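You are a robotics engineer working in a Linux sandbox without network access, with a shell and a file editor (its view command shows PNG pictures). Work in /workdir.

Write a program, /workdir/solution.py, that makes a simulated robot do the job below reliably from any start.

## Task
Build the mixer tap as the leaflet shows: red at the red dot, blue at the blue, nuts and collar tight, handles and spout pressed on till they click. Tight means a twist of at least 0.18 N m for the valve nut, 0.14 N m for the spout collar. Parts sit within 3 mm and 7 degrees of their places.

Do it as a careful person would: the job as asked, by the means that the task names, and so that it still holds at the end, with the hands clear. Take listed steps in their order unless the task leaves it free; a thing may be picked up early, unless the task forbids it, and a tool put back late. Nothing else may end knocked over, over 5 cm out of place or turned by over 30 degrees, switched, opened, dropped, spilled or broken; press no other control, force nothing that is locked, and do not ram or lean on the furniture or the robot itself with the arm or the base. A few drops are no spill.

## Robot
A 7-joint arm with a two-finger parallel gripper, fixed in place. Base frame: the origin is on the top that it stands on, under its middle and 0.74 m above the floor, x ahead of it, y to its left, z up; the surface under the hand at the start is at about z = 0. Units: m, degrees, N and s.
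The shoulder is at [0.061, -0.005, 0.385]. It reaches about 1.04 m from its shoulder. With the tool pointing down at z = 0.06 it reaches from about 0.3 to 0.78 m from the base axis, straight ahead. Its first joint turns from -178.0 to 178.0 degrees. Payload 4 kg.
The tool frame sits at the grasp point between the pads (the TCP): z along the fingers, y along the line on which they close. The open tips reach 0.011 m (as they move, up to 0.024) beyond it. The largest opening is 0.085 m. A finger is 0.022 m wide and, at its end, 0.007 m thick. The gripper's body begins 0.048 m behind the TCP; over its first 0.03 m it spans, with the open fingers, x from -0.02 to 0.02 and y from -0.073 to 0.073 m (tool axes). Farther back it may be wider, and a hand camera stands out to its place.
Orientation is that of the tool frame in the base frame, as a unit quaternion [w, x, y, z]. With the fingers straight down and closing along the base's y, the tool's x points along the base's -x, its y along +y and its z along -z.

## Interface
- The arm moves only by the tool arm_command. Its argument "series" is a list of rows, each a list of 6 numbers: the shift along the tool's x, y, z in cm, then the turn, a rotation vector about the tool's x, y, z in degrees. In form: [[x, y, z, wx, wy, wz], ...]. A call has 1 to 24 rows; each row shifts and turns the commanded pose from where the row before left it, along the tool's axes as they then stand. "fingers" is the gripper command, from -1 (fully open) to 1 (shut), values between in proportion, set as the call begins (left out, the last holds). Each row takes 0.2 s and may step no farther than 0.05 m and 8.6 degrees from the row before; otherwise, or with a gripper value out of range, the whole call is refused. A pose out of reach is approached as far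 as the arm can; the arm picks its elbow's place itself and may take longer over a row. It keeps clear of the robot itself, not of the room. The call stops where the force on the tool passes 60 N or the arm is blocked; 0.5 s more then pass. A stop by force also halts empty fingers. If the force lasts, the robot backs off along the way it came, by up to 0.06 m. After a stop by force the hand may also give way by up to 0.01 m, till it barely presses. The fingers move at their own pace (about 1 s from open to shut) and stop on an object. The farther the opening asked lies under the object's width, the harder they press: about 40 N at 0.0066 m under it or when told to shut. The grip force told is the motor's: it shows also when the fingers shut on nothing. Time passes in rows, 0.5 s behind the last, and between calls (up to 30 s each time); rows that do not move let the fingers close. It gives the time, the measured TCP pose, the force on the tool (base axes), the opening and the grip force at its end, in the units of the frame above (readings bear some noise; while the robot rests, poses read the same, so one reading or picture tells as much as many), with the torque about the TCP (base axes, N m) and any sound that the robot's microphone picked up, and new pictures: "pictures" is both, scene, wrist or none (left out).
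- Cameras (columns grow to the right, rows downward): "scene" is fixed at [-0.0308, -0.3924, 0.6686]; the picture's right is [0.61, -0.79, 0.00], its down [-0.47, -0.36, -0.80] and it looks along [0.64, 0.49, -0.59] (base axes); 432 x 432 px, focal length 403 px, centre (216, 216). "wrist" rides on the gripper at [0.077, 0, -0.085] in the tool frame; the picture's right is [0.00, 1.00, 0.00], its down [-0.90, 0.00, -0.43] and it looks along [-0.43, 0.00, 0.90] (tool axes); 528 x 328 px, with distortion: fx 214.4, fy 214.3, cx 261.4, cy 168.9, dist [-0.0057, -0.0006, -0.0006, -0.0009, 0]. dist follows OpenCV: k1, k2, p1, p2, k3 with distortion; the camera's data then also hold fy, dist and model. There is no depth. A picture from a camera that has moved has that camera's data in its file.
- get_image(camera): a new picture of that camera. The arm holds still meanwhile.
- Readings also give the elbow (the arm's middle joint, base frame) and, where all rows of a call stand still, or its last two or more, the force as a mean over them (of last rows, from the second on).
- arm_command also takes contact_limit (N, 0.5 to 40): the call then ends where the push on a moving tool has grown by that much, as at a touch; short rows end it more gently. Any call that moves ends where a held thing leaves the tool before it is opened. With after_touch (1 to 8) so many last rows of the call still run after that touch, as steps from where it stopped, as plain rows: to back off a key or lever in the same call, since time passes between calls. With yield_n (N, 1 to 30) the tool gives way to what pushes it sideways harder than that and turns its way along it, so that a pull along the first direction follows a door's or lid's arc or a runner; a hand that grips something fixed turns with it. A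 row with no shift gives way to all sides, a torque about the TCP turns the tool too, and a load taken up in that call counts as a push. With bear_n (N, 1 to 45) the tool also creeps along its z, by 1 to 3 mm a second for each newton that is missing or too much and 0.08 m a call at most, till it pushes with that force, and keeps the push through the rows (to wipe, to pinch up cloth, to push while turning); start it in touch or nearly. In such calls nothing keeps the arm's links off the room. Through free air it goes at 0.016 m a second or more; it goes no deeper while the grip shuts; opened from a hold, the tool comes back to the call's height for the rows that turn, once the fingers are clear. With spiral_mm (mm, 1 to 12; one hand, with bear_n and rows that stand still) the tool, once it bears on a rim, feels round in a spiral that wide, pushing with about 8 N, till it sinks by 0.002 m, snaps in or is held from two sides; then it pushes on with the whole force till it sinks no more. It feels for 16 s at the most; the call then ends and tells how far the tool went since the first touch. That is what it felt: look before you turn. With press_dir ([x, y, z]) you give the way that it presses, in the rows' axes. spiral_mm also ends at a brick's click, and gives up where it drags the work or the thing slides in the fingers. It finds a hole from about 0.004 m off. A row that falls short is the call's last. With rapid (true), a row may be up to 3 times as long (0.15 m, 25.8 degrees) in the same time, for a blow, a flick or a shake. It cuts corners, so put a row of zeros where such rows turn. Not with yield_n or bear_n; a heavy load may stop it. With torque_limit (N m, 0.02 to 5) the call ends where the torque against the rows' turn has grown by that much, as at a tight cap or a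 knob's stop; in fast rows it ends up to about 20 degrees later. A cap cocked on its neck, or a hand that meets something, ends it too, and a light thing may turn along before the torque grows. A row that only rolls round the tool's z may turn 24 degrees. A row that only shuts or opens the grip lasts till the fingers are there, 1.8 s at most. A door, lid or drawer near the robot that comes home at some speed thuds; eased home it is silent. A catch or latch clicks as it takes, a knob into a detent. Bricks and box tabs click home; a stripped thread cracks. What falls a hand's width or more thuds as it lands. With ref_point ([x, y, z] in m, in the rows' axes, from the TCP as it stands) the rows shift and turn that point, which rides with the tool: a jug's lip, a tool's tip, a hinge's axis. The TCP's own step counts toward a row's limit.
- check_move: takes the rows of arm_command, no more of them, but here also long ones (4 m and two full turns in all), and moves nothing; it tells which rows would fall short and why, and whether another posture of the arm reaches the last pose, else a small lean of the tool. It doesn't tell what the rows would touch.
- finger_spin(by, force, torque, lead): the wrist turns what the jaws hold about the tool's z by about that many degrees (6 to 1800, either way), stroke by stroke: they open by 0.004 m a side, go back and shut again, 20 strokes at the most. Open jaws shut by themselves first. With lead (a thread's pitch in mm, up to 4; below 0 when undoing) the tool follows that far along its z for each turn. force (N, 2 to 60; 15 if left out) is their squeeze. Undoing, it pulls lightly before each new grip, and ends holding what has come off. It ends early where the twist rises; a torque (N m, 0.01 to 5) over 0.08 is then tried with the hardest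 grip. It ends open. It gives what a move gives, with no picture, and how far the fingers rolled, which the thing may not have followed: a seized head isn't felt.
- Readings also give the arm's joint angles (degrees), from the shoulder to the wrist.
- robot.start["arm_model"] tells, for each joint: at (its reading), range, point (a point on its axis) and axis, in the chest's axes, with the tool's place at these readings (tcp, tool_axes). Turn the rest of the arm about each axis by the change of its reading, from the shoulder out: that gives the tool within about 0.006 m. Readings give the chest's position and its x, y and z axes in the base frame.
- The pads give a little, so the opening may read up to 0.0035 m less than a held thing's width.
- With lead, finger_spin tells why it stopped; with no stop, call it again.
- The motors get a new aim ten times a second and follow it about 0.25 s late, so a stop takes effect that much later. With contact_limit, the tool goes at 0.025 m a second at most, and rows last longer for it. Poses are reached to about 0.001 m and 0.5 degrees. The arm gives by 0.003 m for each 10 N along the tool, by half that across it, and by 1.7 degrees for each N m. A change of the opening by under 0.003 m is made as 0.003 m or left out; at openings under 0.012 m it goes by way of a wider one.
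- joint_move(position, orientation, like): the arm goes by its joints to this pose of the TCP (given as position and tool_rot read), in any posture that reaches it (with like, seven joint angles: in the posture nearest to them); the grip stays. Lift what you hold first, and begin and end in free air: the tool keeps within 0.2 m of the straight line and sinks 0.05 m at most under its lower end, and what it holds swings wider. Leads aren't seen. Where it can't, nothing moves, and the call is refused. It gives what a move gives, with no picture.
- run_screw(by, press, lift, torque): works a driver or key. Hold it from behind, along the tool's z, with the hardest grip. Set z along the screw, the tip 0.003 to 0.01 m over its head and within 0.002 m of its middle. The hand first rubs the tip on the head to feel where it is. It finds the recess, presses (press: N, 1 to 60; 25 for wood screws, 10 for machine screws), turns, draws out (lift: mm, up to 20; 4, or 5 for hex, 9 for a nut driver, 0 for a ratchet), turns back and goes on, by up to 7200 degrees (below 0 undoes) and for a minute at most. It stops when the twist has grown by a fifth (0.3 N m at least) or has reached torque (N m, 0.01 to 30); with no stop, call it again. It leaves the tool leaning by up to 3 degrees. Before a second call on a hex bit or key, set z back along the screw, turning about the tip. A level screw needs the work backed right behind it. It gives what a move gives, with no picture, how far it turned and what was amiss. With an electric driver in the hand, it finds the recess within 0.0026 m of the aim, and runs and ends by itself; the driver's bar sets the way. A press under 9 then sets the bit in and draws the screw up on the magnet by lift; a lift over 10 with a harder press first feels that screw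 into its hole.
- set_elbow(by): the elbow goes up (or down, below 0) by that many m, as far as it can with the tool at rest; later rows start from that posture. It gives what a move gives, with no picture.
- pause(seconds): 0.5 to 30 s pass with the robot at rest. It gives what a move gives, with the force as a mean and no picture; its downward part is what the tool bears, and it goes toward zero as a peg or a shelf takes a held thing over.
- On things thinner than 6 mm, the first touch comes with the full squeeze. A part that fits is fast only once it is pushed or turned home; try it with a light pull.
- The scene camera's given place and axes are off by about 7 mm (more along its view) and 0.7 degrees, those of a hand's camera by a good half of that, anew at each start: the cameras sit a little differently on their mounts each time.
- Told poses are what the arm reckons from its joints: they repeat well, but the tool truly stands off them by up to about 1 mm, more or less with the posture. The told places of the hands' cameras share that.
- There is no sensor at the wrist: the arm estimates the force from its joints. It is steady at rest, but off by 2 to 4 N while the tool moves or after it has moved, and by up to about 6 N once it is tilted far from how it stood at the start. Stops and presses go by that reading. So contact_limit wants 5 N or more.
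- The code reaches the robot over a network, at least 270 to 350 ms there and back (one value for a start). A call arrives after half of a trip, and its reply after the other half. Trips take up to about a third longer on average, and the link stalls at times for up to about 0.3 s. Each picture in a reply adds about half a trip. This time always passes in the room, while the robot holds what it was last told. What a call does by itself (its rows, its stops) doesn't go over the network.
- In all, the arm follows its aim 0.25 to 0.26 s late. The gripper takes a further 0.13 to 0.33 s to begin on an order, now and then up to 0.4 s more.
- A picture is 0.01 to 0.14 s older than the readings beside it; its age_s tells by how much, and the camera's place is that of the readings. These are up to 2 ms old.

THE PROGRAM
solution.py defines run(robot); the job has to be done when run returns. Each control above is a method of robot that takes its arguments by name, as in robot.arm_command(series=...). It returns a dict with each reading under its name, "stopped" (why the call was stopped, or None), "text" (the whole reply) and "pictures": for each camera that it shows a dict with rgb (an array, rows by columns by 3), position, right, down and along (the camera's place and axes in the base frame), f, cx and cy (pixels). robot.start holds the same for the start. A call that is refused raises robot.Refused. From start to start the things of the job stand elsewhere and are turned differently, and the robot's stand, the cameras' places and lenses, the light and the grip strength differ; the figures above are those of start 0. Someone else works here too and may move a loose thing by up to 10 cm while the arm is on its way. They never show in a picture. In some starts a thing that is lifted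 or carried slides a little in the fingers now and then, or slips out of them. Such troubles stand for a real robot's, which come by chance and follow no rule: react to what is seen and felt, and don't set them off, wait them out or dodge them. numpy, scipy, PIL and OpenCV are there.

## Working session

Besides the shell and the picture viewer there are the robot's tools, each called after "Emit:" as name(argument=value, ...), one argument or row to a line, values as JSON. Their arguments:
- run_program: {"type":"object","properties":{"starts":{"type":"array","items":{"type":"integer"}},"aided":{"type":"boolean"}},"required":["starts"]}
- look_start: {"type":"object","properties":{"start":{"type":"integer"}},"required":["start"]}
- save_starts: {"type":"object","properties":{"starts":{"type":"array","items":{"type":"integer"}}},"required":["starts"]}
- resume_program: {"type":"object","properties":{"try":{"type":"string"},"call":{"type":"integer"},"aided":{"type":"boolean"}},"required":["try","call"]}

Start 0 reads:
t: 0.0
position: [0.5211, -0.1554, 0.3744]
tool_rot: [0.001, 0.0, 1.0, 0.0]
force: [0.0, 0.0, 0.0]
ft_torque: [0.0, 0.0, 0.0]
width: 0.0851
grasp_force: 0.1
joint angles: [10.1, 30.3, 48.0, 80.4, -22.5, 79.0, -141.9]
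elbow: [0.2741, 0.0299, 0.7461]
chest position: [0.0001, 0.0001, 0.3848]
chest axes: [[1.0, -0.0004, 0.0], [0.0004, 1.0, 0.0], [0.0, 0.0, 1.0]]
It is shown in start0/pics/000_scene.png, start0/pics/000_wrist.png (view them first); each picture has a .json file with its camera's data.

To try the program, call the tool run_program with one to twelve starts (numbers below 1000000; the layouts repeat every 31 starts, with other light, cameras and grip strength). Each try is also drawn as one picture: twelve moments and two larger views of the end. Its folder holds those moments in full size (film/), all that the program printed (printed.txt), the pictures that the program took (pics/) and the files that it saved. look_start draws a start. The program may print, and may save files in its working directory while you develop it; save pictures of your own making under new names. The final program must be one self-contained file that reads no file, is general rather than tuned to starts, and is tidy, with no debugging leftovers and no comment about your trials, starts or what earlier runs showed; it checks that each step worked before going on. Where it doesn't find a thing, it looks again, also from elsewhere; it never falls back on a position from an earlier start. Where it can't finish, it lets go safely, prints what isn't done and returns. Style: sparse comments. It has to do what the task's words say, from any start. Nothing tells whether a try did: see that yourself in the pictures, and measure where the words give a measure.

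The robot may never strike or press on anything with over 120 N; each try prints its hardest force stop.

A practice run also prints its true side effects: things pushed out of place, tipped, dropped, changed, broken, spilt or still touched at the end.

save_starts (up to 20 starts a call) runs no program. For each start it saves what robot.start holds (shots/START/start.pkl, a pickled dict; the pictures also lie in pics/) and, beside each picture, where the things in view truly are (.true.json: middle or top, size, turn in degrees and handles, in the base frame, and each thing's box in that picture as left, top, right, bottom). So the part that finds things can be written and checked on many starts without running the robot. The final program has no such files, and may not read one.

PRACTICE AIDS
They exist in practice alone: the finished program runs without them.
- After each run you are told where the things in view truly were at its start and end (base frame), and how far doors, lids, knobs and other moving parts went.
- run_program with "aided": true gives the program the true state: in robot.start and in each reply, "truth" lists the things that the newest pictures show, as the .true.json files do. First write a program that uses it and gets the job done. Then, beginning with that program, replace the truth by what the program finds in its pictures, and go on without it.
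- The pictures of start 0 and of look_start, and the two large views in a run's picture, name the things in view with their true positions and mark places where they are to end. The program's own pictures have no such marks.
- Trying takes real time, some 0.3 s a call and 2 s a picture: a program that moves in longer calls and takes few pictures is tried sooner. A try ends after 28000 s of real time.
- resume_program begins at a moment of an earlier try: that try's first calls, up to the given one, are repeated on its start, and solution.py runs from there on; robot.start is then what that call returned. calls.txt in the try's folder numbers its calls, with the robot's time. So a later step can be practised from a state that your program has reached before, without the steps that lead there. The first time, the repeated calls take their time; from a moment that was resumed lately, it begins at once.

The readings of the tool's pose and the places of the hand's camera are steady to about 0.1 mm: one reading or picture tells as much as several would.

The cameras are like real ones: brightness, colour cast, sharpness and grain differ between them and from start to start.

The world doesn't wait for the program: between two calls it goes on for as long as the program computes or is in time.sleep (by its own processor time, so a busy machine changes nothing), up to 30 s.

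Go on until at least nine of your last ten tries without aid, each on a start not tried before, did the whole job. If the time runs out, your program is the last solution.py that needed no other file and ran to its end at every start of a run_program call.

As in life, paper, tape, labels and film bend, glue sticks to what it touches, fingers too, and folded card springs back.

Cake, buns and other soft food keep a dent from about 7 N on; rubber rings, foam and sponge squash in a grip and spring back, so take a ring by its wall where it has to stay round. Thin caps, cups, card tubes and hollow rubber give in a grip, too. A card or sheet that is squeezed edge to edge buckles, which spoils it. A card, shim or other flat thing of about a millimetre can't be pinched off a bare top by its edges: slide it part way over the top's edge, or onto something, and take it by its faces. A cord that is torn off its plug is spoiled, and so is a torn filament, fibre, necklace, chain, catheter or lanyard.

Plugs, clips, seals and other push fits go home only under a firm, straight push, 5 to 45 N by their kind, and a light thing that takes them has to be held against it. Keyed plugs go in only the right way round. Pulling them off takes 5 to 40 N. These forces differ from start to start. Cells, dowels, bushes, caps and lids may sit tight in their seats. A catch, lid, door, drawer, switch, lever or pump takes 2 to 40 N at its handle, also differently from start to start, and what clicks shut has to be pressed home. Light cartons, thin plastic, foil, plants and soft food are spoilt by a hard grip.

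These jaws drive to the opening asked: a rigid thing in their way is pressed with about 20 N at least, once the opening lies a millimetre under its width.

```bash
cd /workdir && ls -laR . | head -50 && cat start0/pics/*.json && nproc && free -g && python3 -c "import cv2, scipy, numpy; print(cv2.__version__, scipy.__version__, numpy.__version__)"; pip list 2>/dev/null
```

```text
.:
total 16
drwxr-xr-x  4 agent agent 4096 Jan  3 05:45 .
drwxr-xr-x 22 root  root  4096 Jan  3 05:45 ..
drwxr-xr-x  2 agent agent 4096 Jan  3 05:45 pics
drwxr-xr-x  3 agent agent 4096 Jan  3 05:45 start0

./pics:
total 8
drwxr-xr-x 2 agent agent 4096 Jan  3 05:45 .
drwxr-xr-x 4 agent agent 4096 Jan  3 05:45 ..

./start0:
total 12
drwxr-xr-x 3 agent agent 4096 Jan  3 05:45 .
drwxr-xr-x 4 agent agent 4096 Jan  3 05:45 ..
drwxr-xr-x 2 agent agent 4096 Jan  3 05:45 pics

./start0/pics:
total 500
drwxr-xr-x 2 agent agent   4096 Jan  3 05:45 .
drwxr-xr-x 3 agent agent   4096 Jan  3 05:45 ..
-rw-r--r-- 1 agent agent    198 Jan  1  1970 000_scene.json
-rw-r--r-- 1 agent agent 295154 Jan  1  1970 000_scene.png
-rw-r--r-- 1 agent agent    278 Jan  1  1970 000_wrist.json
-rw-r--r-- 1 agent agent 195133 Jan  1  1970 000_wrist.png
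{"position": [-0.0308, -0.3924, 0.6686], "right": [0.6132, -0.7899, 0.0], "down": [-0.469, -0.3641, -0.8046], "along": [0.6356, 0.4934, -0.5938], "f": 403.4, "cx": 216.0, "cy": 216.0, "age_s": 0.04}{"position": [0.4434, -0.1571, 0.4582], "right": [0.0003, 1.0, -0.0028], "down": [0.9017, 0.0008, 0.4322], "along": [0.4322, -0.0026, -0.9017], "f": 214.4, "cx": 261.4, "cy": 168.9, "fy": 214.3, "dist": [-0.0057, -0.0006, -0.0006, -0.0009, 0], "model": "radial", "age_s": 0.033}2
               total        used        free      shared  buff/cache   available
Mem:               3           0           3           0           0           3
Swap:              0           0           0
4.12.0 1.16.1 2.3.5
```

View /workdir/start0/pics/000_scene.png

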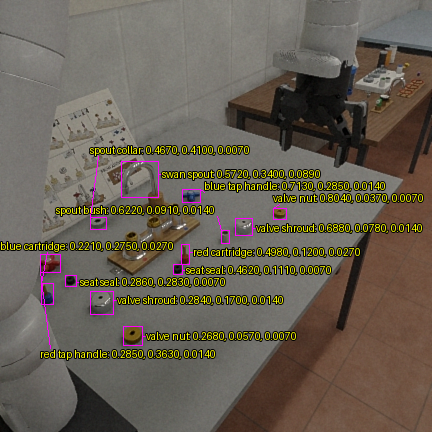

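View /workdir/start0/pics/000_wrist.png

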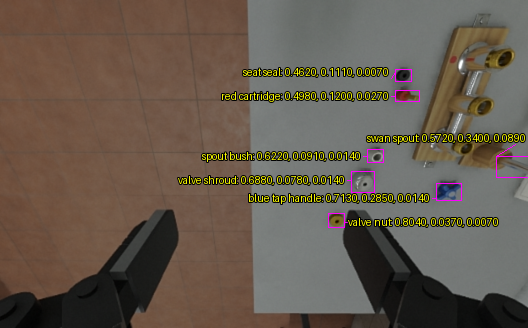

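Emit:
save_starts(
  starts=[0,1,2,3,4,5,6,7,8,9,10,11,12,13,14,15,16,17,18,19],
)

```text
shots/0: start.pkl, pics/000_scene.true.json, pics/000_wrist.true.json
shots/1: start.pkl, pics/000_scene.true.json, pics/000_wrist.true.json
shots/2: start.pkl, pics/000_scene.true.json, pics/000_wrist.true.json
shots/3: start.pkl, pics/000_scene.true.json, pics/000_wrist.true.json
shots/4: start.pkl, pics/000_scene.true.json, pics/000_wrist.true.json
shots/5: start.pkl, pics/000_scene.true.json, pics/000_wrist.true.json
shots/6: start.pkl, pics/000_scene.true.json, pics/000_wrist.true.json
shots/7: start.pkl, pics/000_scene.true.json, pics/000_wrist.true.json
shots/8: start.pkl, pics/000_scene.true.json, pics/000_wrist.true.json
shots/9: start.pkl, pics/000_scene.true.json, pics/000_wrist.true.json
shots/10: start.pkl, pics/000_scene.true.json, pics/000_wrist.true.json
shots/11: start.pkl, pics/000_scene.true.json, pics/000_wrist.true.json
shots/12: start.pkl, pics/000_scene.true.json, pics/000_wrist.true.json
shots/13: start.pkl, pics/000_scene.true.json, pics/000_wrist.true.json
shots/14: start.pkl, pics/000_scene.true.json, pics/000_wrist.true.json
shots/15: start.pkl, pics/000_scene.true.json, pics/000_wrist.true.json
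shots/16: start.pkl, pics/000_scene.true.json, pics/000_wrist.true.json
shots/17: start.pkl, pics/000_scene.true.json, pics/000_wrist.true.json
shots/18: start.pkl, pics/000_scene.true.json, pics/000_wrist.true.json
shots/19: start.pkl, pics/000_scene.true.json, pics/000_wrist.true.json
```

Emit:
save_starts(
  starts=[20,21,22,23,24,25,26,27,28,29,30],
)

```text
shots/20: start.pkl, pics/000_scene.true.json, pics/000_wrist.true.json
shots/21: start.pkl, pics/000_scene.true.json, pics/000_wrist.true.json
shots/22: start.pkl, pics/000_scene.true.json, pics/000_wrist.true.json
shots/23: start.pkl, pics/000_scene.true.json, pics/000_wrist.true.json
shots/24: start.pkl, pics/000_scene.true.json, pics/000_wrist.true.json
shots/25: start.pkl, pics/000_scene.true.json, pics/000_wrist.true.json
shots/26: start.pkl, pics/000_scene.true.json, pics/000_wrist.true.json
shots/27: start.pkl, pics/000_scene.true.json, pics/000_wrist.true.json
shots/28: start.pkl, pics/000_scene.true.json, pics/000_wrist.true.json
shots/29: start.pkl, pics/000_scene.true.json, pics/000_wrist.true.json
shots/30: start.pkl, pics/000_scene.true.json, pics/000_wrist.true.json
```

```bash
cd /workdir && ls shots/0/pics; cat shots/0/pics/000_scene.true.json; echo; python3 -c "
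import pickle
d=pickle.load(open('shots/0/start.pkl','rb'))
for k,v in d.items():
    if k=='pictures':
        for c,p in v.items():
            print(c,{a:(b if a!='rgb' else b.shape) for a,b in p.items()})
    else: print(k,v)
"
```

```text
000_scene.json
000_scene.png
000_scene.true.json
000_wrist.json
000_wrist.png
000_wrist.true.json
{"time_s": 0.0, "things": [{"name": "seat seal", "centre": [0.286, 0.283, 0.007], "size": [0.02, 0.019, 0.014], "yaw": -114.0, "tilt": 0, "foot_top_z": [0.0, 0.014], "box": [65, 275, 76, 286]}, {"name": "red cartridge", "centre": [0.498, 0.12, 0.027], "size": [0.02, 0.02, 0.054], "yaw": 86.0, "tilt": 0, "foot_top_z": [0.0, 0.054], "box": [181, 244, 189, 264]}, {"name": "valve shroud", "centre": [0.284, 0.17, 0.014], "size": [0.044, 0.044, 0.027], "yaw": -7.0, "tilt": 0, "foot_top_z": [0.0, 0.027], "box": [90, 291, 113, 314]}, {"name": "seat seal", "centre": [0.462, 0.111, 0.007], "size": [0.02, 0.019, 0.014], "yaw": -2.0, "tilt": 0, "foot_top_z": [0.0, 0.014], "box": [173, 264, 182, 274]}, {"name": "blue cartridge", "centre": [0.221, 0.275, 0.027], "size": [0.02, 0.02, 0.054], "yaw": 82.0, "tilt": 0, "foot_top_z": [0.0, 0.054], "box": [41, 283, 53, 304]}, {"name": "valve shroud", "centre": [0.688, 0.078, 0.014], "size": [0.044, 0.044, 0.027], "yaw": 121.0, "tilt": 0, "foot_top_z": [0.0, 0.027], "box": [235, 218, 252, 235]}, {"name": "spout bush", "centre": [0.622, 0.091, 0.014], "size": [0.022, 0.022, 0.027], "yaw": -73.0, "tilt": 0, "foot_top_z": [0.0, 0.027], "box": [221, 230, 229, 243]}, {"name": "valve nut", "centre": [0.268, 0.057, 0.007], "size": [0.036, 0.036, 0.014], "yaw": 13.0, "tilt": 0, "foot_top_z": [0.0, 0.014], "box": [123, 326, 142, 345]}, {"name": "red tap handle", "centre": [0.285, 0.363, 0.014], "size": [0.054, 0.054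, 0.028], "yaw": -55.0, "tilt": 0, "foot_top_z": [0.0, 0.028], "box": [40, 254, 60, 272]}, {"name": "valve nut", "centre": [0.804, 0.037, 0.007], "size": [0.036, 0.036, 0.014], "yaw": 50.0, "tilt": 0, "foot_top_z": [0.0, 0.014], "box": [273, 208, 286, 219]}, {"name": "blue tap handle", "centre": [0.713, 0.285, 0.014], "size": [0.054, 0.054, 0.028], "yaw": -134.0, "tilt": 0, "foot_top_z": [0.0, 0.028], "box": [182, 189, 200, 202]}, {"name": "spout collar", "centre": [0.467, 0.41, 0.007], "size": [0.039, 0.039, 0.014], "yaw": 173.0, "tilt": 0, "foot_top_z": [0.0, 0.014], "box": [90, 217, 106, 229]}, {"name": "swan spout", "centre": [0.572, 0.34, 0.089], "size": [0.021, 0.11, 0.164], "yaw": -98.0, "tilt": 1, "foot_top_z": [0.006, 0.173], "box": [121, 161, 158, 197]}]}
stopped None
text t: 0.0
position: [0.5211, -0.1554, 0.3744]
tool_rot: [0.001, 0.0, 1.0, 0.0]
force: [0.0, 0.0, 0.0]
ft_torque: [0.0, 0.0, 0.0]
width: 0.0851
grasp_force: 0.1
joint angles: [10.1, 30.3, 48.0, 80.4, -22.5, 79.0, -141.9]
elbow: [0.2741, 0.0299, 0.7461]
chest position: [0.0001, 0.0001, 0.3848]
chest axes: [[1.0, -0.0004, 0.0], [0.0004, 1.0, 0.0], [0.0, 0.0, 1.0]]
t 0.0
position [0.5211, -0.1554, 0.3744]
tool_rot [0.001, 0.0, 1.0, 0.0]
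force [0.0, 0.0, 0.0]
ft_torque [0.0, 0.0, 0.0]
width 0.0851
grasp_force 0.1
joint angles [10.1, 30.3, 48.0, 80.4, -22.5, 79.0, -141.9]
elbow [0.2741, 0.0299, 0.7461]
chest position [0.0001, 0.0001, 0.3848]
chest axes [[1.0, -0.0004, 0.0], [0.0004, 1.0, 0.0], [0.0, 0.0, 1.0]]
scene {'position': array([-0.0308, -0.3924,  0.6686]), 'right': array([ 0.6132, -0.7899,  0.    ]), 'down': array([-0.469 , -0.3641, -0.8046]), 'along': array([ 0.6356,  0.4934, -0.5938]), 'f': 403.4, 'cx': 216.0, 'cy': 216.0, 'age_s': 0.04, 'rgb': (432, 432, 3)}
wrist {'position': array([ 0.4434, -0.1571,  0.4582]), 'right': array([ 3.0e-04,  1.0e+00, -2.8e-03]), 'down': array([9.017e-01, 8.000e-04, 4.322e-01]), 'along': array([ 0.4322, -0.0026, -0.9017]), 'f': 214.4, 'cx': 261.4, 'cy': 168.9, 'fy': 214.3, 'dist': array([-0.0057, -0.0006, -0.0006, -0.0009,  0.    ]), 'model': 'radial', 'age_s': 0.033, 'rgb': (328, 528, 3)}
arm_model {'at': [10.08, 30.32, 47.99, 80.38, -22.48, 79.02, -141.85], 'range': [[-175.0, 175.0], [-126.0, 126.0], [-175.0, 175.0], [2.0, 145.0], [-175.0, 175.0], [-117.0, 117.0], [-175.0, 175.0]], 'point': [[0.06, 0.0, -0.1283], [0.0609, -0.0053, 0.0], [0.1666, 0.007, 0.1816], [0.2745, 0.0305, 0.3609], [0.4387, -0.091, 0.3191], [0.5206, -0.1552, 0.2991], [0.5209, -0.1551, 0.1317]], 'axis': [[0.0, 0.0, 1.0], [-0.175, 0.9846, 0.0], [-0.497, -0.0883, -0.8632], [0.5143, 0.7712, -0.3751], [-0.7721, 0.6068, 0.1888], [0.6179, 0.7862, 0.0004], [-0.0016, 0.0007, 1.0]], 'slides': [False, False, False, False, False, False, False], 'tcp': [0.5212, -0.1552, -0.0104], 'tool_axes': [[-1.0, 0.0003, -0.0016], [0.0003, 1.0, -0.0007], [0.0016, -0.0007, -1.0]]}
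```

```bash
cd /workdir && mkdir -p tmp && python3 -c "
import cv2, numpy as np
for k in range(0,31,12):
    ims=[cv2.imread(f'shots/{i%31}/pics/000_scene.png') for i in range(k,k+12)]
    cv2.imwrite(f'tmp/scenes{k}.png',np.vstack([np.hstack(ims[r*4:r*4+4]) for r in range(3)]))
ims=[cv2.imread(f'shots/{i%31}/pics/000_wrist.png') for i in range(12)]
cv2.imwrite(f'tmp/wrists.png',np.vstack([np.hstack(ims[r*3:r*3+3]) for r in range(4)]))
import json,pickle
for i in range(31):
    d=pickle.load(open(f'shots/{i}/start.pkl','rb'))
    t=json.load(open(f'shots/{i}/pics/000_scene.true.json'))['things']
    print(i,d['position'],d['tool_rot'],d['scene']['position'],len(t), d['joint angles'])
    print('    ',' '.join('%s(%.2f,%.2f)'%(''.join(w[:2] for w in x['name'].split()),*x['centre'][:2]) for x in t))
"
```

```text
Traceback (most recent call last):
  File "<string>", line 12, in <module>
    print(i,d['position'],d['tool_rot'],d['scene']['position'],len(t), d['joint angles'])
                                        ~^^^^^^^^^
KeyError: 'scene'
```

View /workdir/tmp/scenes0.png

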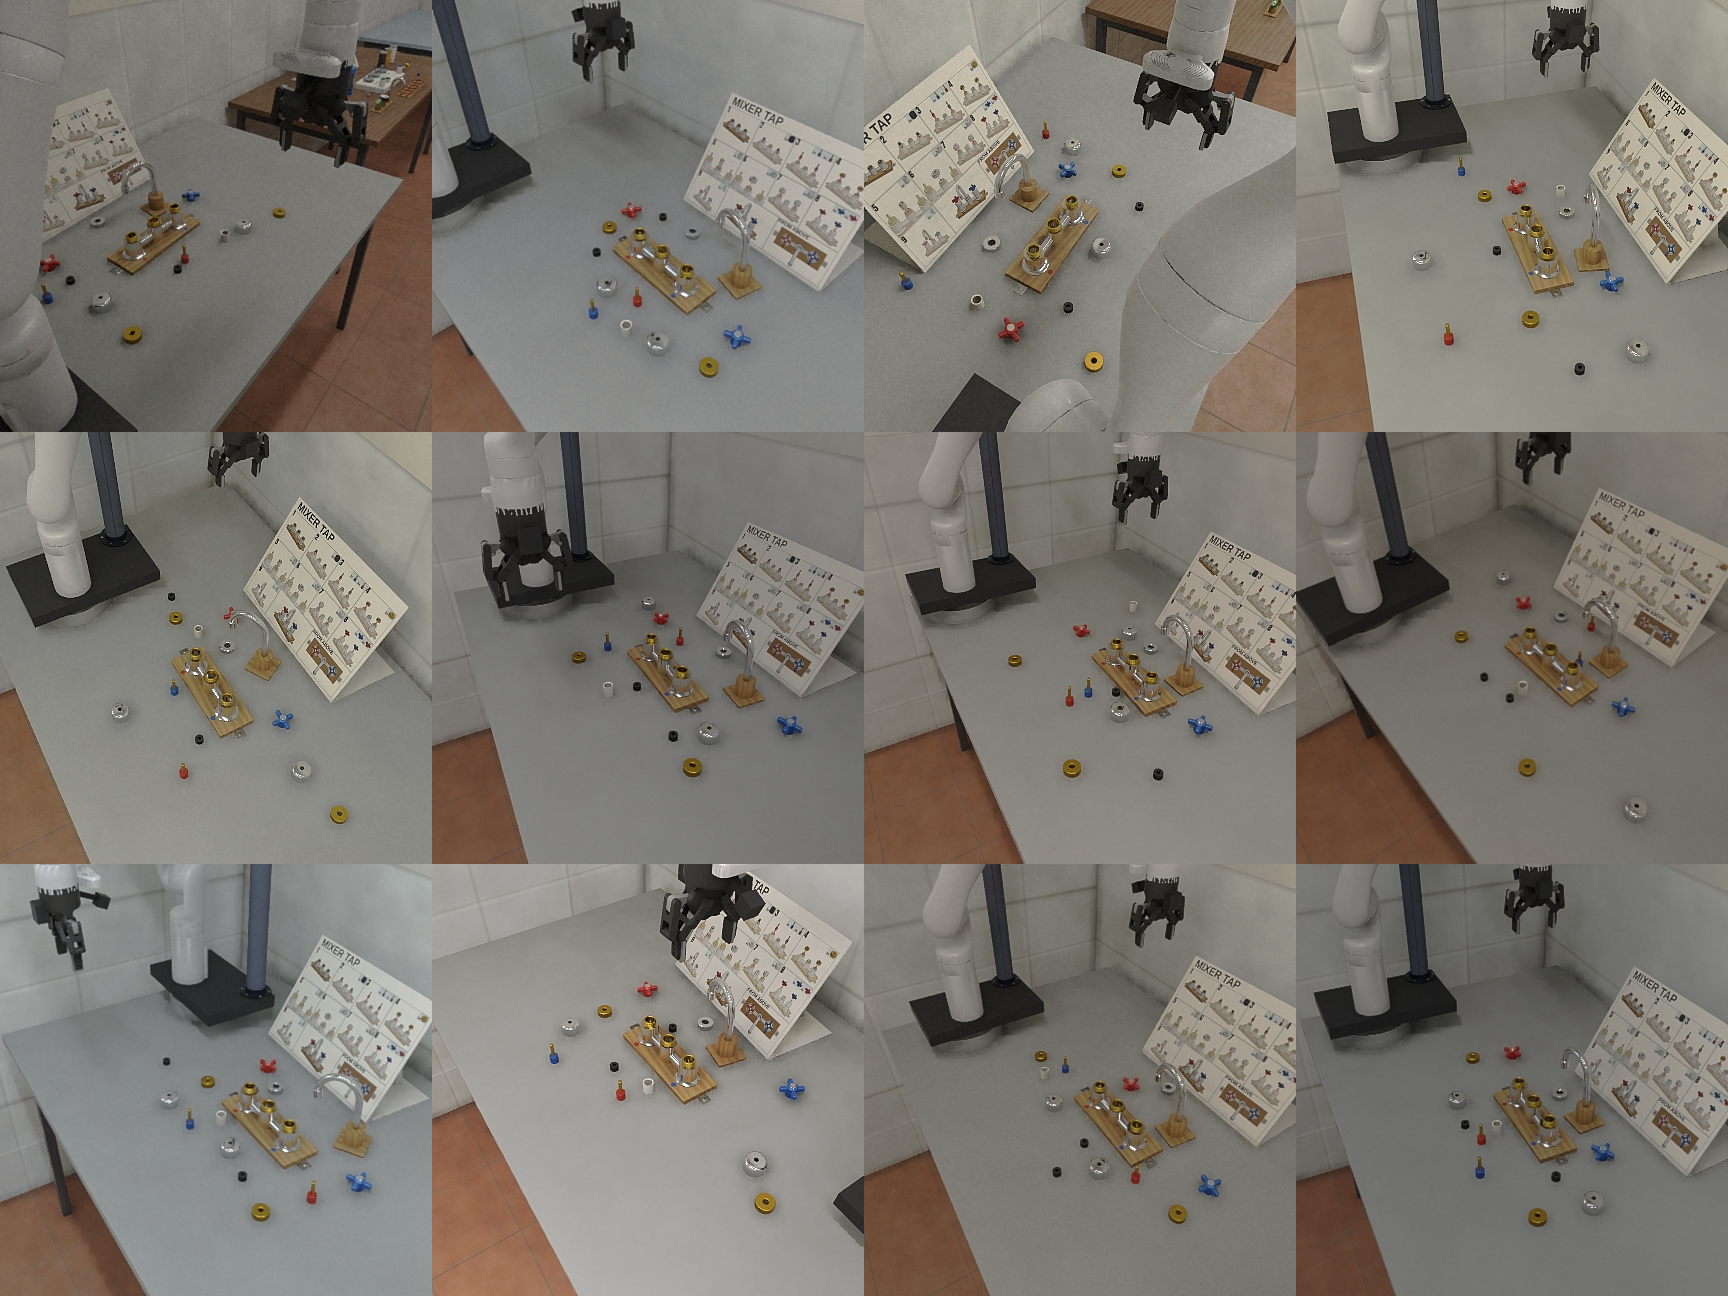

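```bash
cd /workdir && python3 -c "
import json,pickle
for i in range(31):
    d=pickle.load(open(f'shots/{i}/start.pkl','rb'))
    t=json.load(open(f'shots/{i}/pics/000_scene.true.json'))['things']
    print(i,d['position'],d['tool_rot'],d['pictures']['scene']['position'],len(t), d['joint angles'], d['chest position'])
    print('    ',' '.join('%s(%.2f,%.2f)'%(''.join(w[:2] for w in x['name'].split()),*x['centre'][:2]) for x in t), t[0]['foot_top_z'])
"
```

```text
0 [0.5211, -0.1554, 0.3744] [0.001, 0.0, 1.0, 0.0] [-0.0308 -0.3924  0.6686] 13 [10.1, 30.3, 48.0, 80.4, -22.5, 79.0, -141.9] [0.0001, 0.0001, 0.3848]
     sese(0.29,0.28) reca(0.50,0.12) vash(0.28,0.17) sese(0.46,0.11) blca(0.22,0.28) vash(0.69,0.08) spbu(0.62,0.09) vanu(0.27,0.06) retaha(0.28,0.36) vanu(0.80,0.04) bltaha(0.71,0.28) spco(0.47,0.41) swsp(0.57,0.34) [0.0, 0.014]
1 [0.2864, 0.3603, 0.3614] [0.0, 0.001, 1.0, 0.001] [ 1.0515 -0.2049  0.7661] 13 [54.6, 18.4, -4.1, 92.8, 1.3, 68.8, 120.9] [-0.0, 0.0001, 0.3849]
     sese(0.43,0.40) reca(0.59,0.18) vash(0.52,0.15) sese(0.42,0.20) blca(0.56,0.09) vash(0.70,0.14) spbu(0.63,0.12) vanu(0.37,0.28) retaha(0.36,0.35) vanu(0.80,0.18) bltaha(0.79,0.26) spco(0.52,0.42) swsp(0.65,0.39) [0.0, 0.014]
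2 [0.5365, 0.0838, 0.358] [-0.001, 0.001, 1.0, 0.0] [-0.0144 -0.0557  0.8511] 13 [-21.0, 36.3, -55.1, 80.3, 29.7, 78.6, 145.4] [0.0, -0.0001, 0.3847]
     sese(0.34,0.17) reca(0.74,0.48) vash(0.49,0.18) sese(0.64,0.16) blca(0.21,0.48) vash(0.73,0.40) spbu(0.25,0.33) vanu(0.27,0.07) retaha(0.24,0.24) vanu(0.72,0.25) bltaha(0.65,0.36) spco(0.38,0.39) swsp(0.49,0.40) [0.0, 0.014]
3 [0.3123, 0.4049, 0.3442] [0.0, 0.0, 1.0, 0.0] [ 1.4379 -0.0577  0.9334] 15 [54.4, 26.0, -5.4, 84.6, 2.5, 69.5, 119.9] [0.0001, -0.0001, 0.3848]
     sese(0.49,0.19) reca(0.70,0.04) vash(0.47,0.02) sese(0.84,0.25) blca(0.17,0.19) vash(0.84,0.37) spbu(0.33,0.41) vanu(0.28,0.22) retaha(0.28,0.30) vanu(0.70,0.20) bltaha(0.66,0.40) spco(0.41,0.40) swsp(0.53,0.40) le(0.48,0.61) spbl(0.57,0.39) [0.0, 0.014]
4 [0.1869, 0.4051, 0.365] [0.0, 0.001, 1.0, 0.0] [ 1.168  -0.2121  1.199 ] 15 [69.5, 18.1, -4.0, 92.4, 1.3, 69.5, 106.2] [0.0, -0.0, 0.3847]
     sese(0.14,0.23) reca(0.62,0.02) vash(0.41,-0.04) sese(0.57,0.09) blca(0.42,0.10) vash(0.75,0.24) spbu(0.29,0.24) vanu(0.21,0.21) retaha(0.29,0.34) vanu(0.86,0.26) bltaha(0.62,0.28) spco(0.36,0.28) swsp(0.41,0.31) le(0.42,0.51) spbl(0.46,0.33) [0.0, 0.014]
5 [0.5185, -0.102, 0.3024] [0.001, 0.0, 1.0, 0.0] [ 1.202  -0.2285  0.6318] 13 [19.8, 33.7, 51.9, 92.2, -28.1, 68.0, -141.8] [-0.0002, 0.0, 0.3847]
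     sese(0.52,0.10) reca(0.41,0.28) vash(0.18,0.30) sese(0.70,0.10) blca(0.34,0.10) vash(0.73,0.16) spbu(0.51,0.03) vanu(0.35,0.01) retaha(0.28,0.29) vanu(0.78,0.09) bltaha(0.79,0.32) spco(0.50,0.36) swsp(0.61,0.31) [0.0, 0.014]
6 [0.3609, 0.4066, 0.3338] [0.0, 0.002, 1.0, 0.001] [ 1.232  -0.2213  0.7   ] 15 [55.2, 29.8, 3.1, 80.0, -1.7, 70.1, 127.9] [0.0001, 0.0002, 0.3848]
     sese(0.59,0.22) reca(0.57,0.10) vash(0.40,0.38) sese(0.83,0.16) blca(0.56,0.16) vash(0.65,0.19) spbu(0.28,0.47) vanu(0.36,0.05) retaha(0.33,0.26) vanu(0.74,0.02) bltaha(0.77,0.32) spco(0.48,0.40) swsp(0.59,0.38) le(0.60,0.57) spbl(0.63,0.39) [0.0, 0.014]
7 [0.241, 0.4328, 0.3698] [0.0, 0.0, 1.0, 0.001] [ 0.9985 -0.2579  0.8376] 14 [63.7, 23.8, -5.2, 83.2, 2.2, 73.1, 110.9] [0.0002, -0.0, 0.3847]
     sese(0.48,0.14) reca(0.43,0.46) vash(0.11,0.41) sese(0.39,0.13) blca(0.50,0.34) vash(0.84,0.16) spbu(0.48,0.18) vanu(0.24,0.17) retaha(0.24,0.38) vanu(0.64,0.06) bltaha(0.67,0.32) spco(0.35,0.43) swsp(0.50,0.40) le(0.44,0.60) [0.0, 0.014]
8 [0.4722, 0.2696, 0.3735] [0.0, 0.001, 1.0, 0.0] [0.7813 1.3528 0.8876] 13 [23.4, 27.6, -15.7, 77.5, 7.4, 75.9, 140.7] [-0.0, 0.0001, 0.3846]
     sese(0.25,0.22) reca(0.22,0.78) vash(0.32,0.37) sese(0.30,0.66) blca(0.32,0.47) vash(0.28,0.58) spbu(0.25,0.49) vanu(0.20,0.35) retaha(0.04,0.38) vanu(0.32,0.76) bltaha(0.12,0.80) spco(0.07,0.46) swsp(0.06,0.66) [0.0, 0.014]
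9 [0.4588, 0.2563, 0.389] [0.001, 0.0, 1.0, 0.0] [-0.0291  0.6739  0.7947] 14 [19.6, 25.1, -20.2, 79.2, 8.7, 77.2, 139.9] [0.0001, 0.0001, 0.3849]
     sese(0.67,0.15) reca(0.56,0.36) vash(0.80,0.36) sese(0.64,0.33) blca(0.73,0.44) vash(0.27,0.24) spbu(0.54,0.30) vanu(0.81,0.26) retaha(0.82,0.12) vanu(0.20,0.28) bltaha(0.36,0.06) spco(0.64,0.07) swsp(0.58,0.09) spbl(0.54,0.09) [0.0, 0.014]
10 [0.3411, 0.4231, 0.3321] [0.0, 0.001, 1.0, 0.0] [ 1.0974 -0.2411  0.7559] 14 [58.6, 30.2, 3.8, 79.6, -2.1, 70.2, 125.3] [-0.0, 0.0001, 0.3847]
     sese(0.58,0.08) reca(0.71,0.12) vash(0.43,0.08) sese(0.61,-0.01) blca(0.33,0.17) vash(0.66,0.07) spbu(0.32,0.11) vanu(0.24,0.14) retaha(0.48,0.29) vanu(0.82,0.15) bltaha(0.81,0.24) spco(0.53,0.37) swsp(0.61,0.29) le(0.57,0.51) [0.0, 0.014]
11 [0.2754, 0.3684, 0.346] [0.0, 0.001, 1.0, 0.0] [ 1.4553 -0.2525  0.8898] 13 [56.3, 19.4, -4.3, 94.3, 1.6, 66.3, 118.9] [0.0001, -0.0001, 0.3849]
     sese(0.51,0.08) reca(0.57,0.10) vash(0.42,0.10) sese(0.74,0.19) blca(0.66,0.06) vash(0.83,0.22) spbu(0.55,0.14) vanu(0.27,0.20) retaha(0.30,0.30) vanu(0.81,0.11) bltaha(0.72,0.31) spco(0.50,0.33) swsp(0.56,0.34) [0.0, 0.014]
12 [0.2386, 0.3536, 0.3425] [0.001, -0.001, 1.0, 0.001] [1.0465 0.3368 0.9109] 15 [59.5, 15.8, -4.5, 100.3, 1.4, 63.9, 115.6] [0.0003, 0.0002, 0.3847]
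     sese(0.33,0.38) reca(0.69,0.24) vash(0.21,0.05) sese(0.60,0.62) blca(0.45,0.10) vash(0.65,0.50) spbu(0.58,0.24) vanu(0.33,0.11) retaha(0.24,0.15) vanu(0.64,0.38) bltaha(0.53,0.55) spco(0.31,0.27) swsp(0.42,0.38) le(0.26,0.53) spbl(0.44,0.43) [0.0, 0.014]
13 [0.3907, 0.3778, 0.296] [0.0, 0.0, 1.0, 0.0] [0.4928 1.1193 0.6291] 15 [48.3, 31.5, -0.6, 84.6, 0.3, 63.9, 131.0] [-0.0001, -0.0, 0.3848]
     sese(0.40,0.64) reca(-0.07,0.29) vash(0.13,0.57) sese(0.38,0.49) blca(0.49,0.62) vash(0.05,0.53) spbu(0.27,0.59) vanu(0.21,0.75) retaha(0.46,0.53) vanu(0.08,0.44) bltaha(0.10,0.34) spco(0.29,0.39) swsp(0.25,0.35) le(0.43,0.25) spbl(0.21,0.32) [0.0, 0.014]
14 [0.4475, 0.0995, 0.3885] [0.0, 0.001, 1.0, 0.001] [ 1.2641 -0.2626  1.0382] 13 [-29.4, 25.6, -64.3, 92.5, 23.6, 76.8, 141.8] [-0.0, -0.0001, 0.3848]
     sese(0.27,0.28) reca(0.78,0.13) vash(0.29,-0.01) sese(0.66,0.18) blca(0.49,0.14) vash(0.57,0.12) spbu(0.14,0.28) vanu(0.22,0.07) retaha(0.39,0.38) vanu(0.66,-0.02) bltaha(0.75,0.21) spco(0.44,0.30) swsp(0.53,0.36) [0.0, 0.014]
15 [0.4048, 0.2645, 0.2789] [0.0, 0.001, 1.0, 0.0] [-0.2117 -0.3405  0.6448] 13 [27.7, 25.6, -13.6, 99.5, 7.1, 55.7, 135.9] [-0.0001, -0.0001, 0.3847]
     sese(0.59,0.24) reca(0.33,0.20) vash(0.71,0.30) sese(0.32,-0.04) blca(0.65,0.19) vash(0.25,0.03) spbu(0.81,0.13) vanu(0.65,0.26) retaha(0.64,0.05) vanu(0.21,-0.23) bltaha(0.32,-0.16) spco(0.57,-0.01) swsp(0.53,-0.05) [0.0, 0.014]
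16 [0.5615, 0.0368, 0.3366] [0.0, 0.0, 1.0, 0.0] [ 1.0561 -0.3219  0.6733] 13 [-28.6, 44.3, -64.7, 78.6, 39.7, 81.3, 144.8] [-0.0, 0.0, 0.3847]
     sese(0.42,0.48) reca(0.48,0.20) vash(0.31,0.05) sese(0.78,0.09) blca(0.35,0.11) vash(0.59,0.05) spbu(0.17,0.28) vanu(0.26,0.14) retaha(0.35,0.39) vanu(0.58,0.13) bltaha(0.70,0.29) spco(0.44,0.35) swsp(0.53,0.42) [0.0, 0.014]
17 [0.3679, -0.3749, 0.359] [0.0, 0.0, 1.0, -0.001] [ 0.7831 -1.015   0.9915] 13 [-48.0, 26.0, 4.2, 81.5, -1.9, 72.5, -127.6] [0.0002, 0.0, 0.3847]
     sese(0.32,-0.23) reca(0.48,-0.20) vash(0.29,0.01) sese(0.59,-0.34) blca(0.22,-0.13) vash(0.42,-0.27) spbu(0.40,-0.09) vanu(0.29,-0.11) retaha(0.35,0.07) vanu(0.65,-0.30) bltaha(0.71,-0.20) spco(0.52,0.01) swsp(0.58,-0.02) [0.0, 0.014]
18 [0.5323, -0.1097, 0.3747] [0.0, 0.0, 1.0, 0.0] [ 1.2058 -0.2318  0.7394] 13 [16.7, 30.6, 50.0, 80.7, -23.4, 79.4, -146.5] [0.0, 0.0001, 0.3848]
     sese(0.33,0.26) reca(0.59,0.40) vash(0.43,0.13) sese(0.73,0.19) blca(0.49,0.06) vash(0.83,0.43) spbu(0.49,0.31) vanu(0.34,0.10) retaha(0.38,0.33) vanu(0.87,0.06) bltaha(0.74,0.11) spco(0.55,0.34) swsp(0.61,0.35) [0.0, 0.014]
19 [0.4275, 0.1755, 0.3595] [0.0, 0.0, 1.0, -0.001] [ 1.0259 -0.19    0.823 ] 13 [-6.7, 21.9, -44.7, 95.2, 16.4, 69.8, 138.3] [-0.0001, 0.0, 0.3846]
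     sese(0.36,0.39) reca(0.53,0.17) vash(0.35,0.04) sese(0.65,0.22) blca(0.29,0.13) vash(0.87,0.37) spbu(0.52,0.11) vanu(0.28,0.33) retaha(0.28,0.42) vanu(0.82,0.20) bltaha(0.76,0.33) spco(0.44,0.37) swsp(0.57,0.40) [0.0, 0.014]
20 [0.2585, -0.33, 0.282] [-0.001, 0.0, 1.0, 0.0] [-0.1896 -0.9484  0.7801] 15 [-53.7, 18.8, 7.1, 108.9, -2.8, 52.6, -117.9] [0.0001, -0.0001, 0.3849]
     sese(0.12,-0.23) reca(0.22,-0.72) vash(0.28,-0.17) sese(0.17,-0.49) blca(0.21,-0.29) vash(0.09,-0.57) spbu(0.29,-0.69) vanu(0.31,-0.09) retaha(0.34,-0.26) vanu(0.22,-0.77) bltaha(0.36,-0.67) spco(0.30,-0.40) swsp(0.39,-0.53) le(0.56,-0.41) spbl(0.39,-0.58) [0.0, 0.014]
21 [0.3167, 0.4178, 0.3287] [0.001, 0.0, 1.0, 0.001] [0.6531 0.9934 0.7412] 13 [54.6, 28.4, -5.9, 83.7, 3.0, 68.0, 119.1] [-0.0, -0.0, 0.3848]
     sese(0.54,0.59) reca(0.33,0.02) vash(0.42,0.31) sese(0.30,0.27) blca(0.38,0.23) vash(0.22,0.13) spbu(0.64,0.33) vanu(0.46,0.49) retaha(0.70,0.27) vanu(0.35,-0.12) bltaha(0.49,-0.05) spco(0.62,0.20) swsp(0.54,0.12) [0.0, 0.014]
22 [0.2414, 0.3495, 0.3218] [0.0, 0.001, 1.0, 0.0] [ 1.2817 -0.3904  1.0055] 13 [57.5, 17.0, -6.3, 103.0, 2.1, 60.2, 115.4] [0.0001, 0.0001, 0.3847]
     sese(0.53,0.29) reca(0.91,0.23) vash(0.21,0.28) sese(0.48,0.31) blca(0.50,0.14) vash(0.73,0.05) spbu(0.52,0.08) vanu(0.26,0.04) retaha(0.35,0.24) vanu(0.82,0.26) bltaha(0.75,0.20) spco(0.62,0.34) swsp(0.68,0.35) [0.0, 0.014]
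23 [0.5186, -0.1631, 0.2884] [0.0, 0.0, 1.0, 0.0] [ 1.0019 -0.3001  0.7022] 13 [5.6, 33.9, 40.7, 89.7, -23.6, 65.2, -139.7] [-0.0001, -0.0, 0.3849]
     sese(0.41,0.14) reca(0.75,0.32) vash(0.33,0.14) sese(0.57,0.06) blca(0.38,0.06) vash(0.66,0.11) spbu(0.13,0.33) vanu(0.20,0.06) retaha(0.23,0.26) vanu(0.73,0.17) bltaha(0.66,0.22) spco(0.39,0.32) swsp(0.50,0.33) [0.0, 0.014]
24 [0.1917, 0.4893, 0.3073] [0.0, 0.0, 1.0, 0.0] [0.986  0.0228 0.8758] 14 [71.4, 31.7, -5.7, 82.3, 3.3, 66.2, 102.5] [-0.0, -0.0001, 0.3847]
     sese(0.46,0.07) reca(0.71,0.26) vash(0.23,0.11) sese(0.73,0.32) blca(0.50,0.12) vash(0.66,0.15) spbu(0.17,0.23) vanu(0.14,0.29) retaha(0.30,0.34) vanu(0.76,0.15) bltaha(0.66,0.36) spco(0.39,0.33) swsp(0.50,0.35) le(0.55,0.52) [0.0, 0.014]
25 [0.509, -0.2537, 0.298] [0.0, 0.0, 1.0, 0.0] [1.2643 0.0424 0.6265] 13 [-14.0, 34.3, 26.2, 82.1, -15.6, 67.2, -137.7] [0.0001, -0.0, 0.3849]
     sese(0.43,-0.00) reca(0.80,0.36) vash(0.31,0.36) sese(0.57,0.08) blca(0.24,0.37) vash(0.48,0.14) spbu(0.40,0.12) vanu(0.33,0.01) retaha(0.30,0.17) vanu(0.77,0.20) bltaha(0.66,0.38) spco(0.31,0.28) swsp(0.51,0.38) [0.0, 0.014]
26 [0.523, -0.1542, 0.3798] [0.0, 0.001, 1.0, -0.001] [ 1.2252 -0.2674  1.1882] 13 [10.0, 30.2, 47.7, 79.3, -22.2, 80.0, -142.5] [-0.0, -0.0001, 0.3848]
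     sese(0.34,0.05) reca(0.75,0.21) vash(0.62,0.07) sese(0.83,0.11) blca(0.23,0.26) vash(0.84,0.18) spbu(0.48,0.08) vanu(0.35,-0.05) retaha(0.33,0.26) vanu(0.74,-0.03) bltaha(0.84,0.29) spco(0.47,0.27) swsp(0.65,0.28) [0.0, 0.014]
27 [0.4753, 0.0628, 0.3319] [-0.002, 0.002, 1.0, -0.001] [ 1.109  -0.088   0.6803] 14 [-29.3, 30.3, -57.5, 95.8, 27.0, 69.3, 145.3] [-0.0, 0.0001, 0.3849]
     sese(0.23,0.31) reca(0.70,0.34) vash(0.32,0.39) sese(0.79,0.23) blca(0.34,0.10) vash(0.60,0.06) spbu(0.33,0.16) vanu(0.16,0.07) retaha(0.19,0.23) vanu(0.68,0.26) bltaha(0.70,0.40) spco(0.32,0.32) swsp(0.52,0.32) spbl(0.57,0.34) [0.0, 0.014]
28 [0.1883, 0.399, 0.3285] [0.0, 0.001, 1.0, 0.0] [ 1.1612 -0.0769  0.8622] 13 [67.5, 19.6, -6.1, 97.7, 2.3, 62.8, 105.7] [-0.0001, 0.0001, 0.3849]
     sese(0.38,0.39) reca(0.89,0.08) vash(0.40,0.15) sese(0.55,0.14) blca(0.29,0.31) vash(0.69,0.02) spbu(0.41,-0.02) vanu(0.28,0.08) retaha(0.45,0.33) vanu(0.85,0.20) bltaha(0.85,0.32) spco(0.53,0.34) swsp(0.64,0.38) [0.0, 0.014]
29 [0.2136, 0.3826, 0.3587] [0.0, 0.0, 1.0, 0.0] [ 0.3967 -0.5476  0.6099] 15 [64.0, 16.9, -5.1, 95.5, 1.6, 67.6, 110.5] [-0.0001, 0.0001, 0.385]
     sese(0.53,0.01) reca(0.56,0.14) vash(0.19,0.17) sese(0.53,0.23) blca(0.30,0.06) vash(0.66,0.53) spbu(0.63,0.32) vanu(0.40,-0.05) retaha(0.26,0.23) vanu(0.58,0.50) bltaha(0.56,0.57) spco(0.33,0.29) swsp(0.38,0.39) le(0.21,0.46) spbl(0.42,0.41) [0.0, 0.014]
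30 [0.4812, 0.2524, 0.3702] [0.0, 0.0, 1.0, 0.0] [0.9304 0.4243 0.9029] 14 [15.1, 28.9, -25.8, 77.9, 12.5, 76.0, 138.9] [-0.0002, 0.0002, 0.3849]
     sese(0.48,0.15) reca(0.52,0.25) vash(0.21,-0.04) sese(0.64,0.18) blca(0.43,0.11) vash(0.57,0.35) spbu(0.45,0.01) vanu(0.42,-0.10) retaha(0.24,0.06) vanu(0.69,0.47) bltaha(0.41,0.41) spco(0.17,0.27) swsp(0.22,0.29) spbl(0.26,0.31) [0.0, 0.014]
```

View /workdir/tmp/scenes12.png

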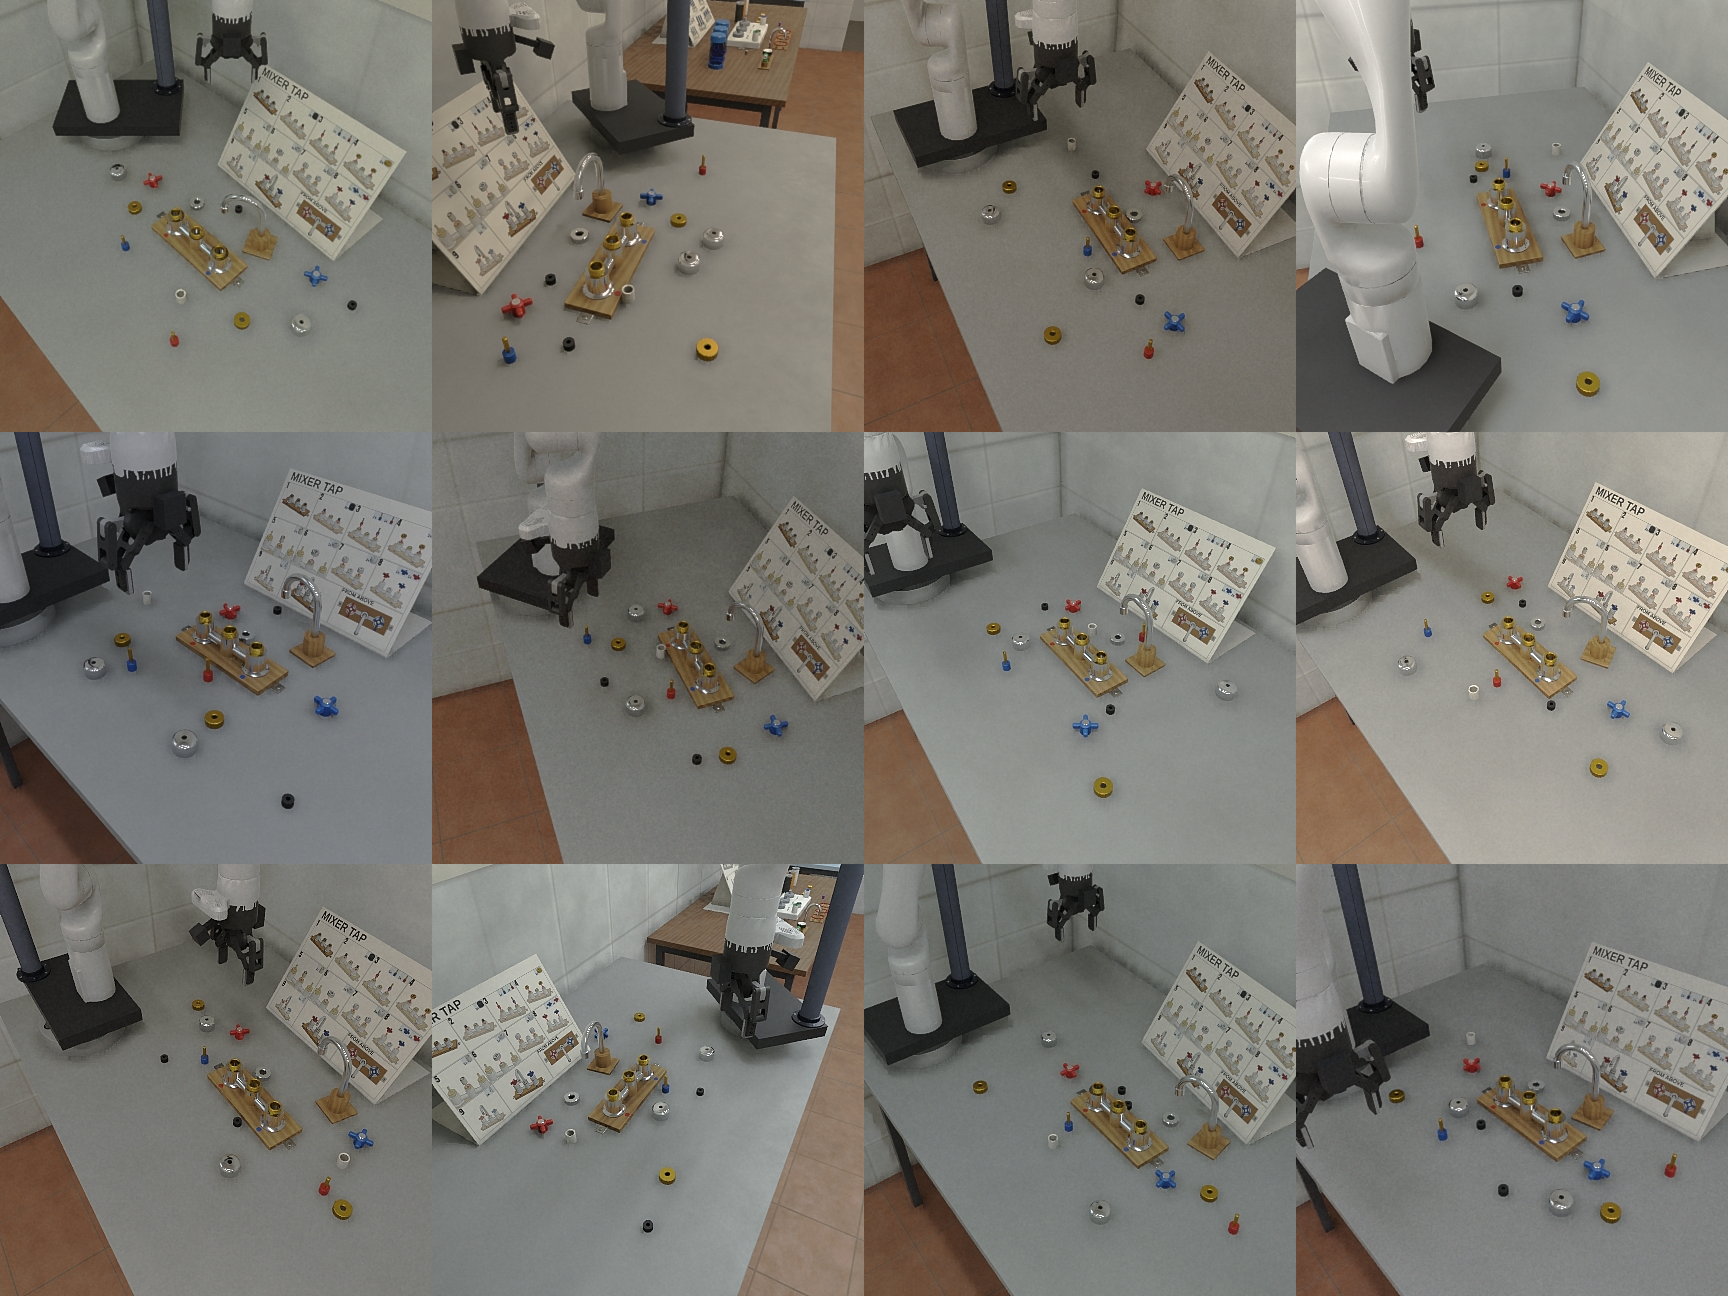

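Emit:
look_start(
  start=1,
)

```text
t: 0.0
position: [0.2864, 0.3603, 0.3614]
tool_rot: [0.0, 0.001, 1.0, 0.001]
force: [0.0, 0.0, 0.0]
ft_torque: [0.0, 0.0, 0.0]
width: 0.0853
grasp_force: 0.0
joint angles: [54.6, 18.4, -4.1, 92.8, 1.3, 68.8, 120.9]
elbow: [0.1409, 0.1049, 0.7841]
chest position: [-0.0, 0.0001, 0.3849]
chest axes: [[1.0, -0.0004, 0.0], [0.0004, 1.0, 0.0], [0.0, 0.0, 1.0]]
pictures: runs/003_start1/pics/000_scene.png, runs/003_start1/pics/000_wrist.png
```

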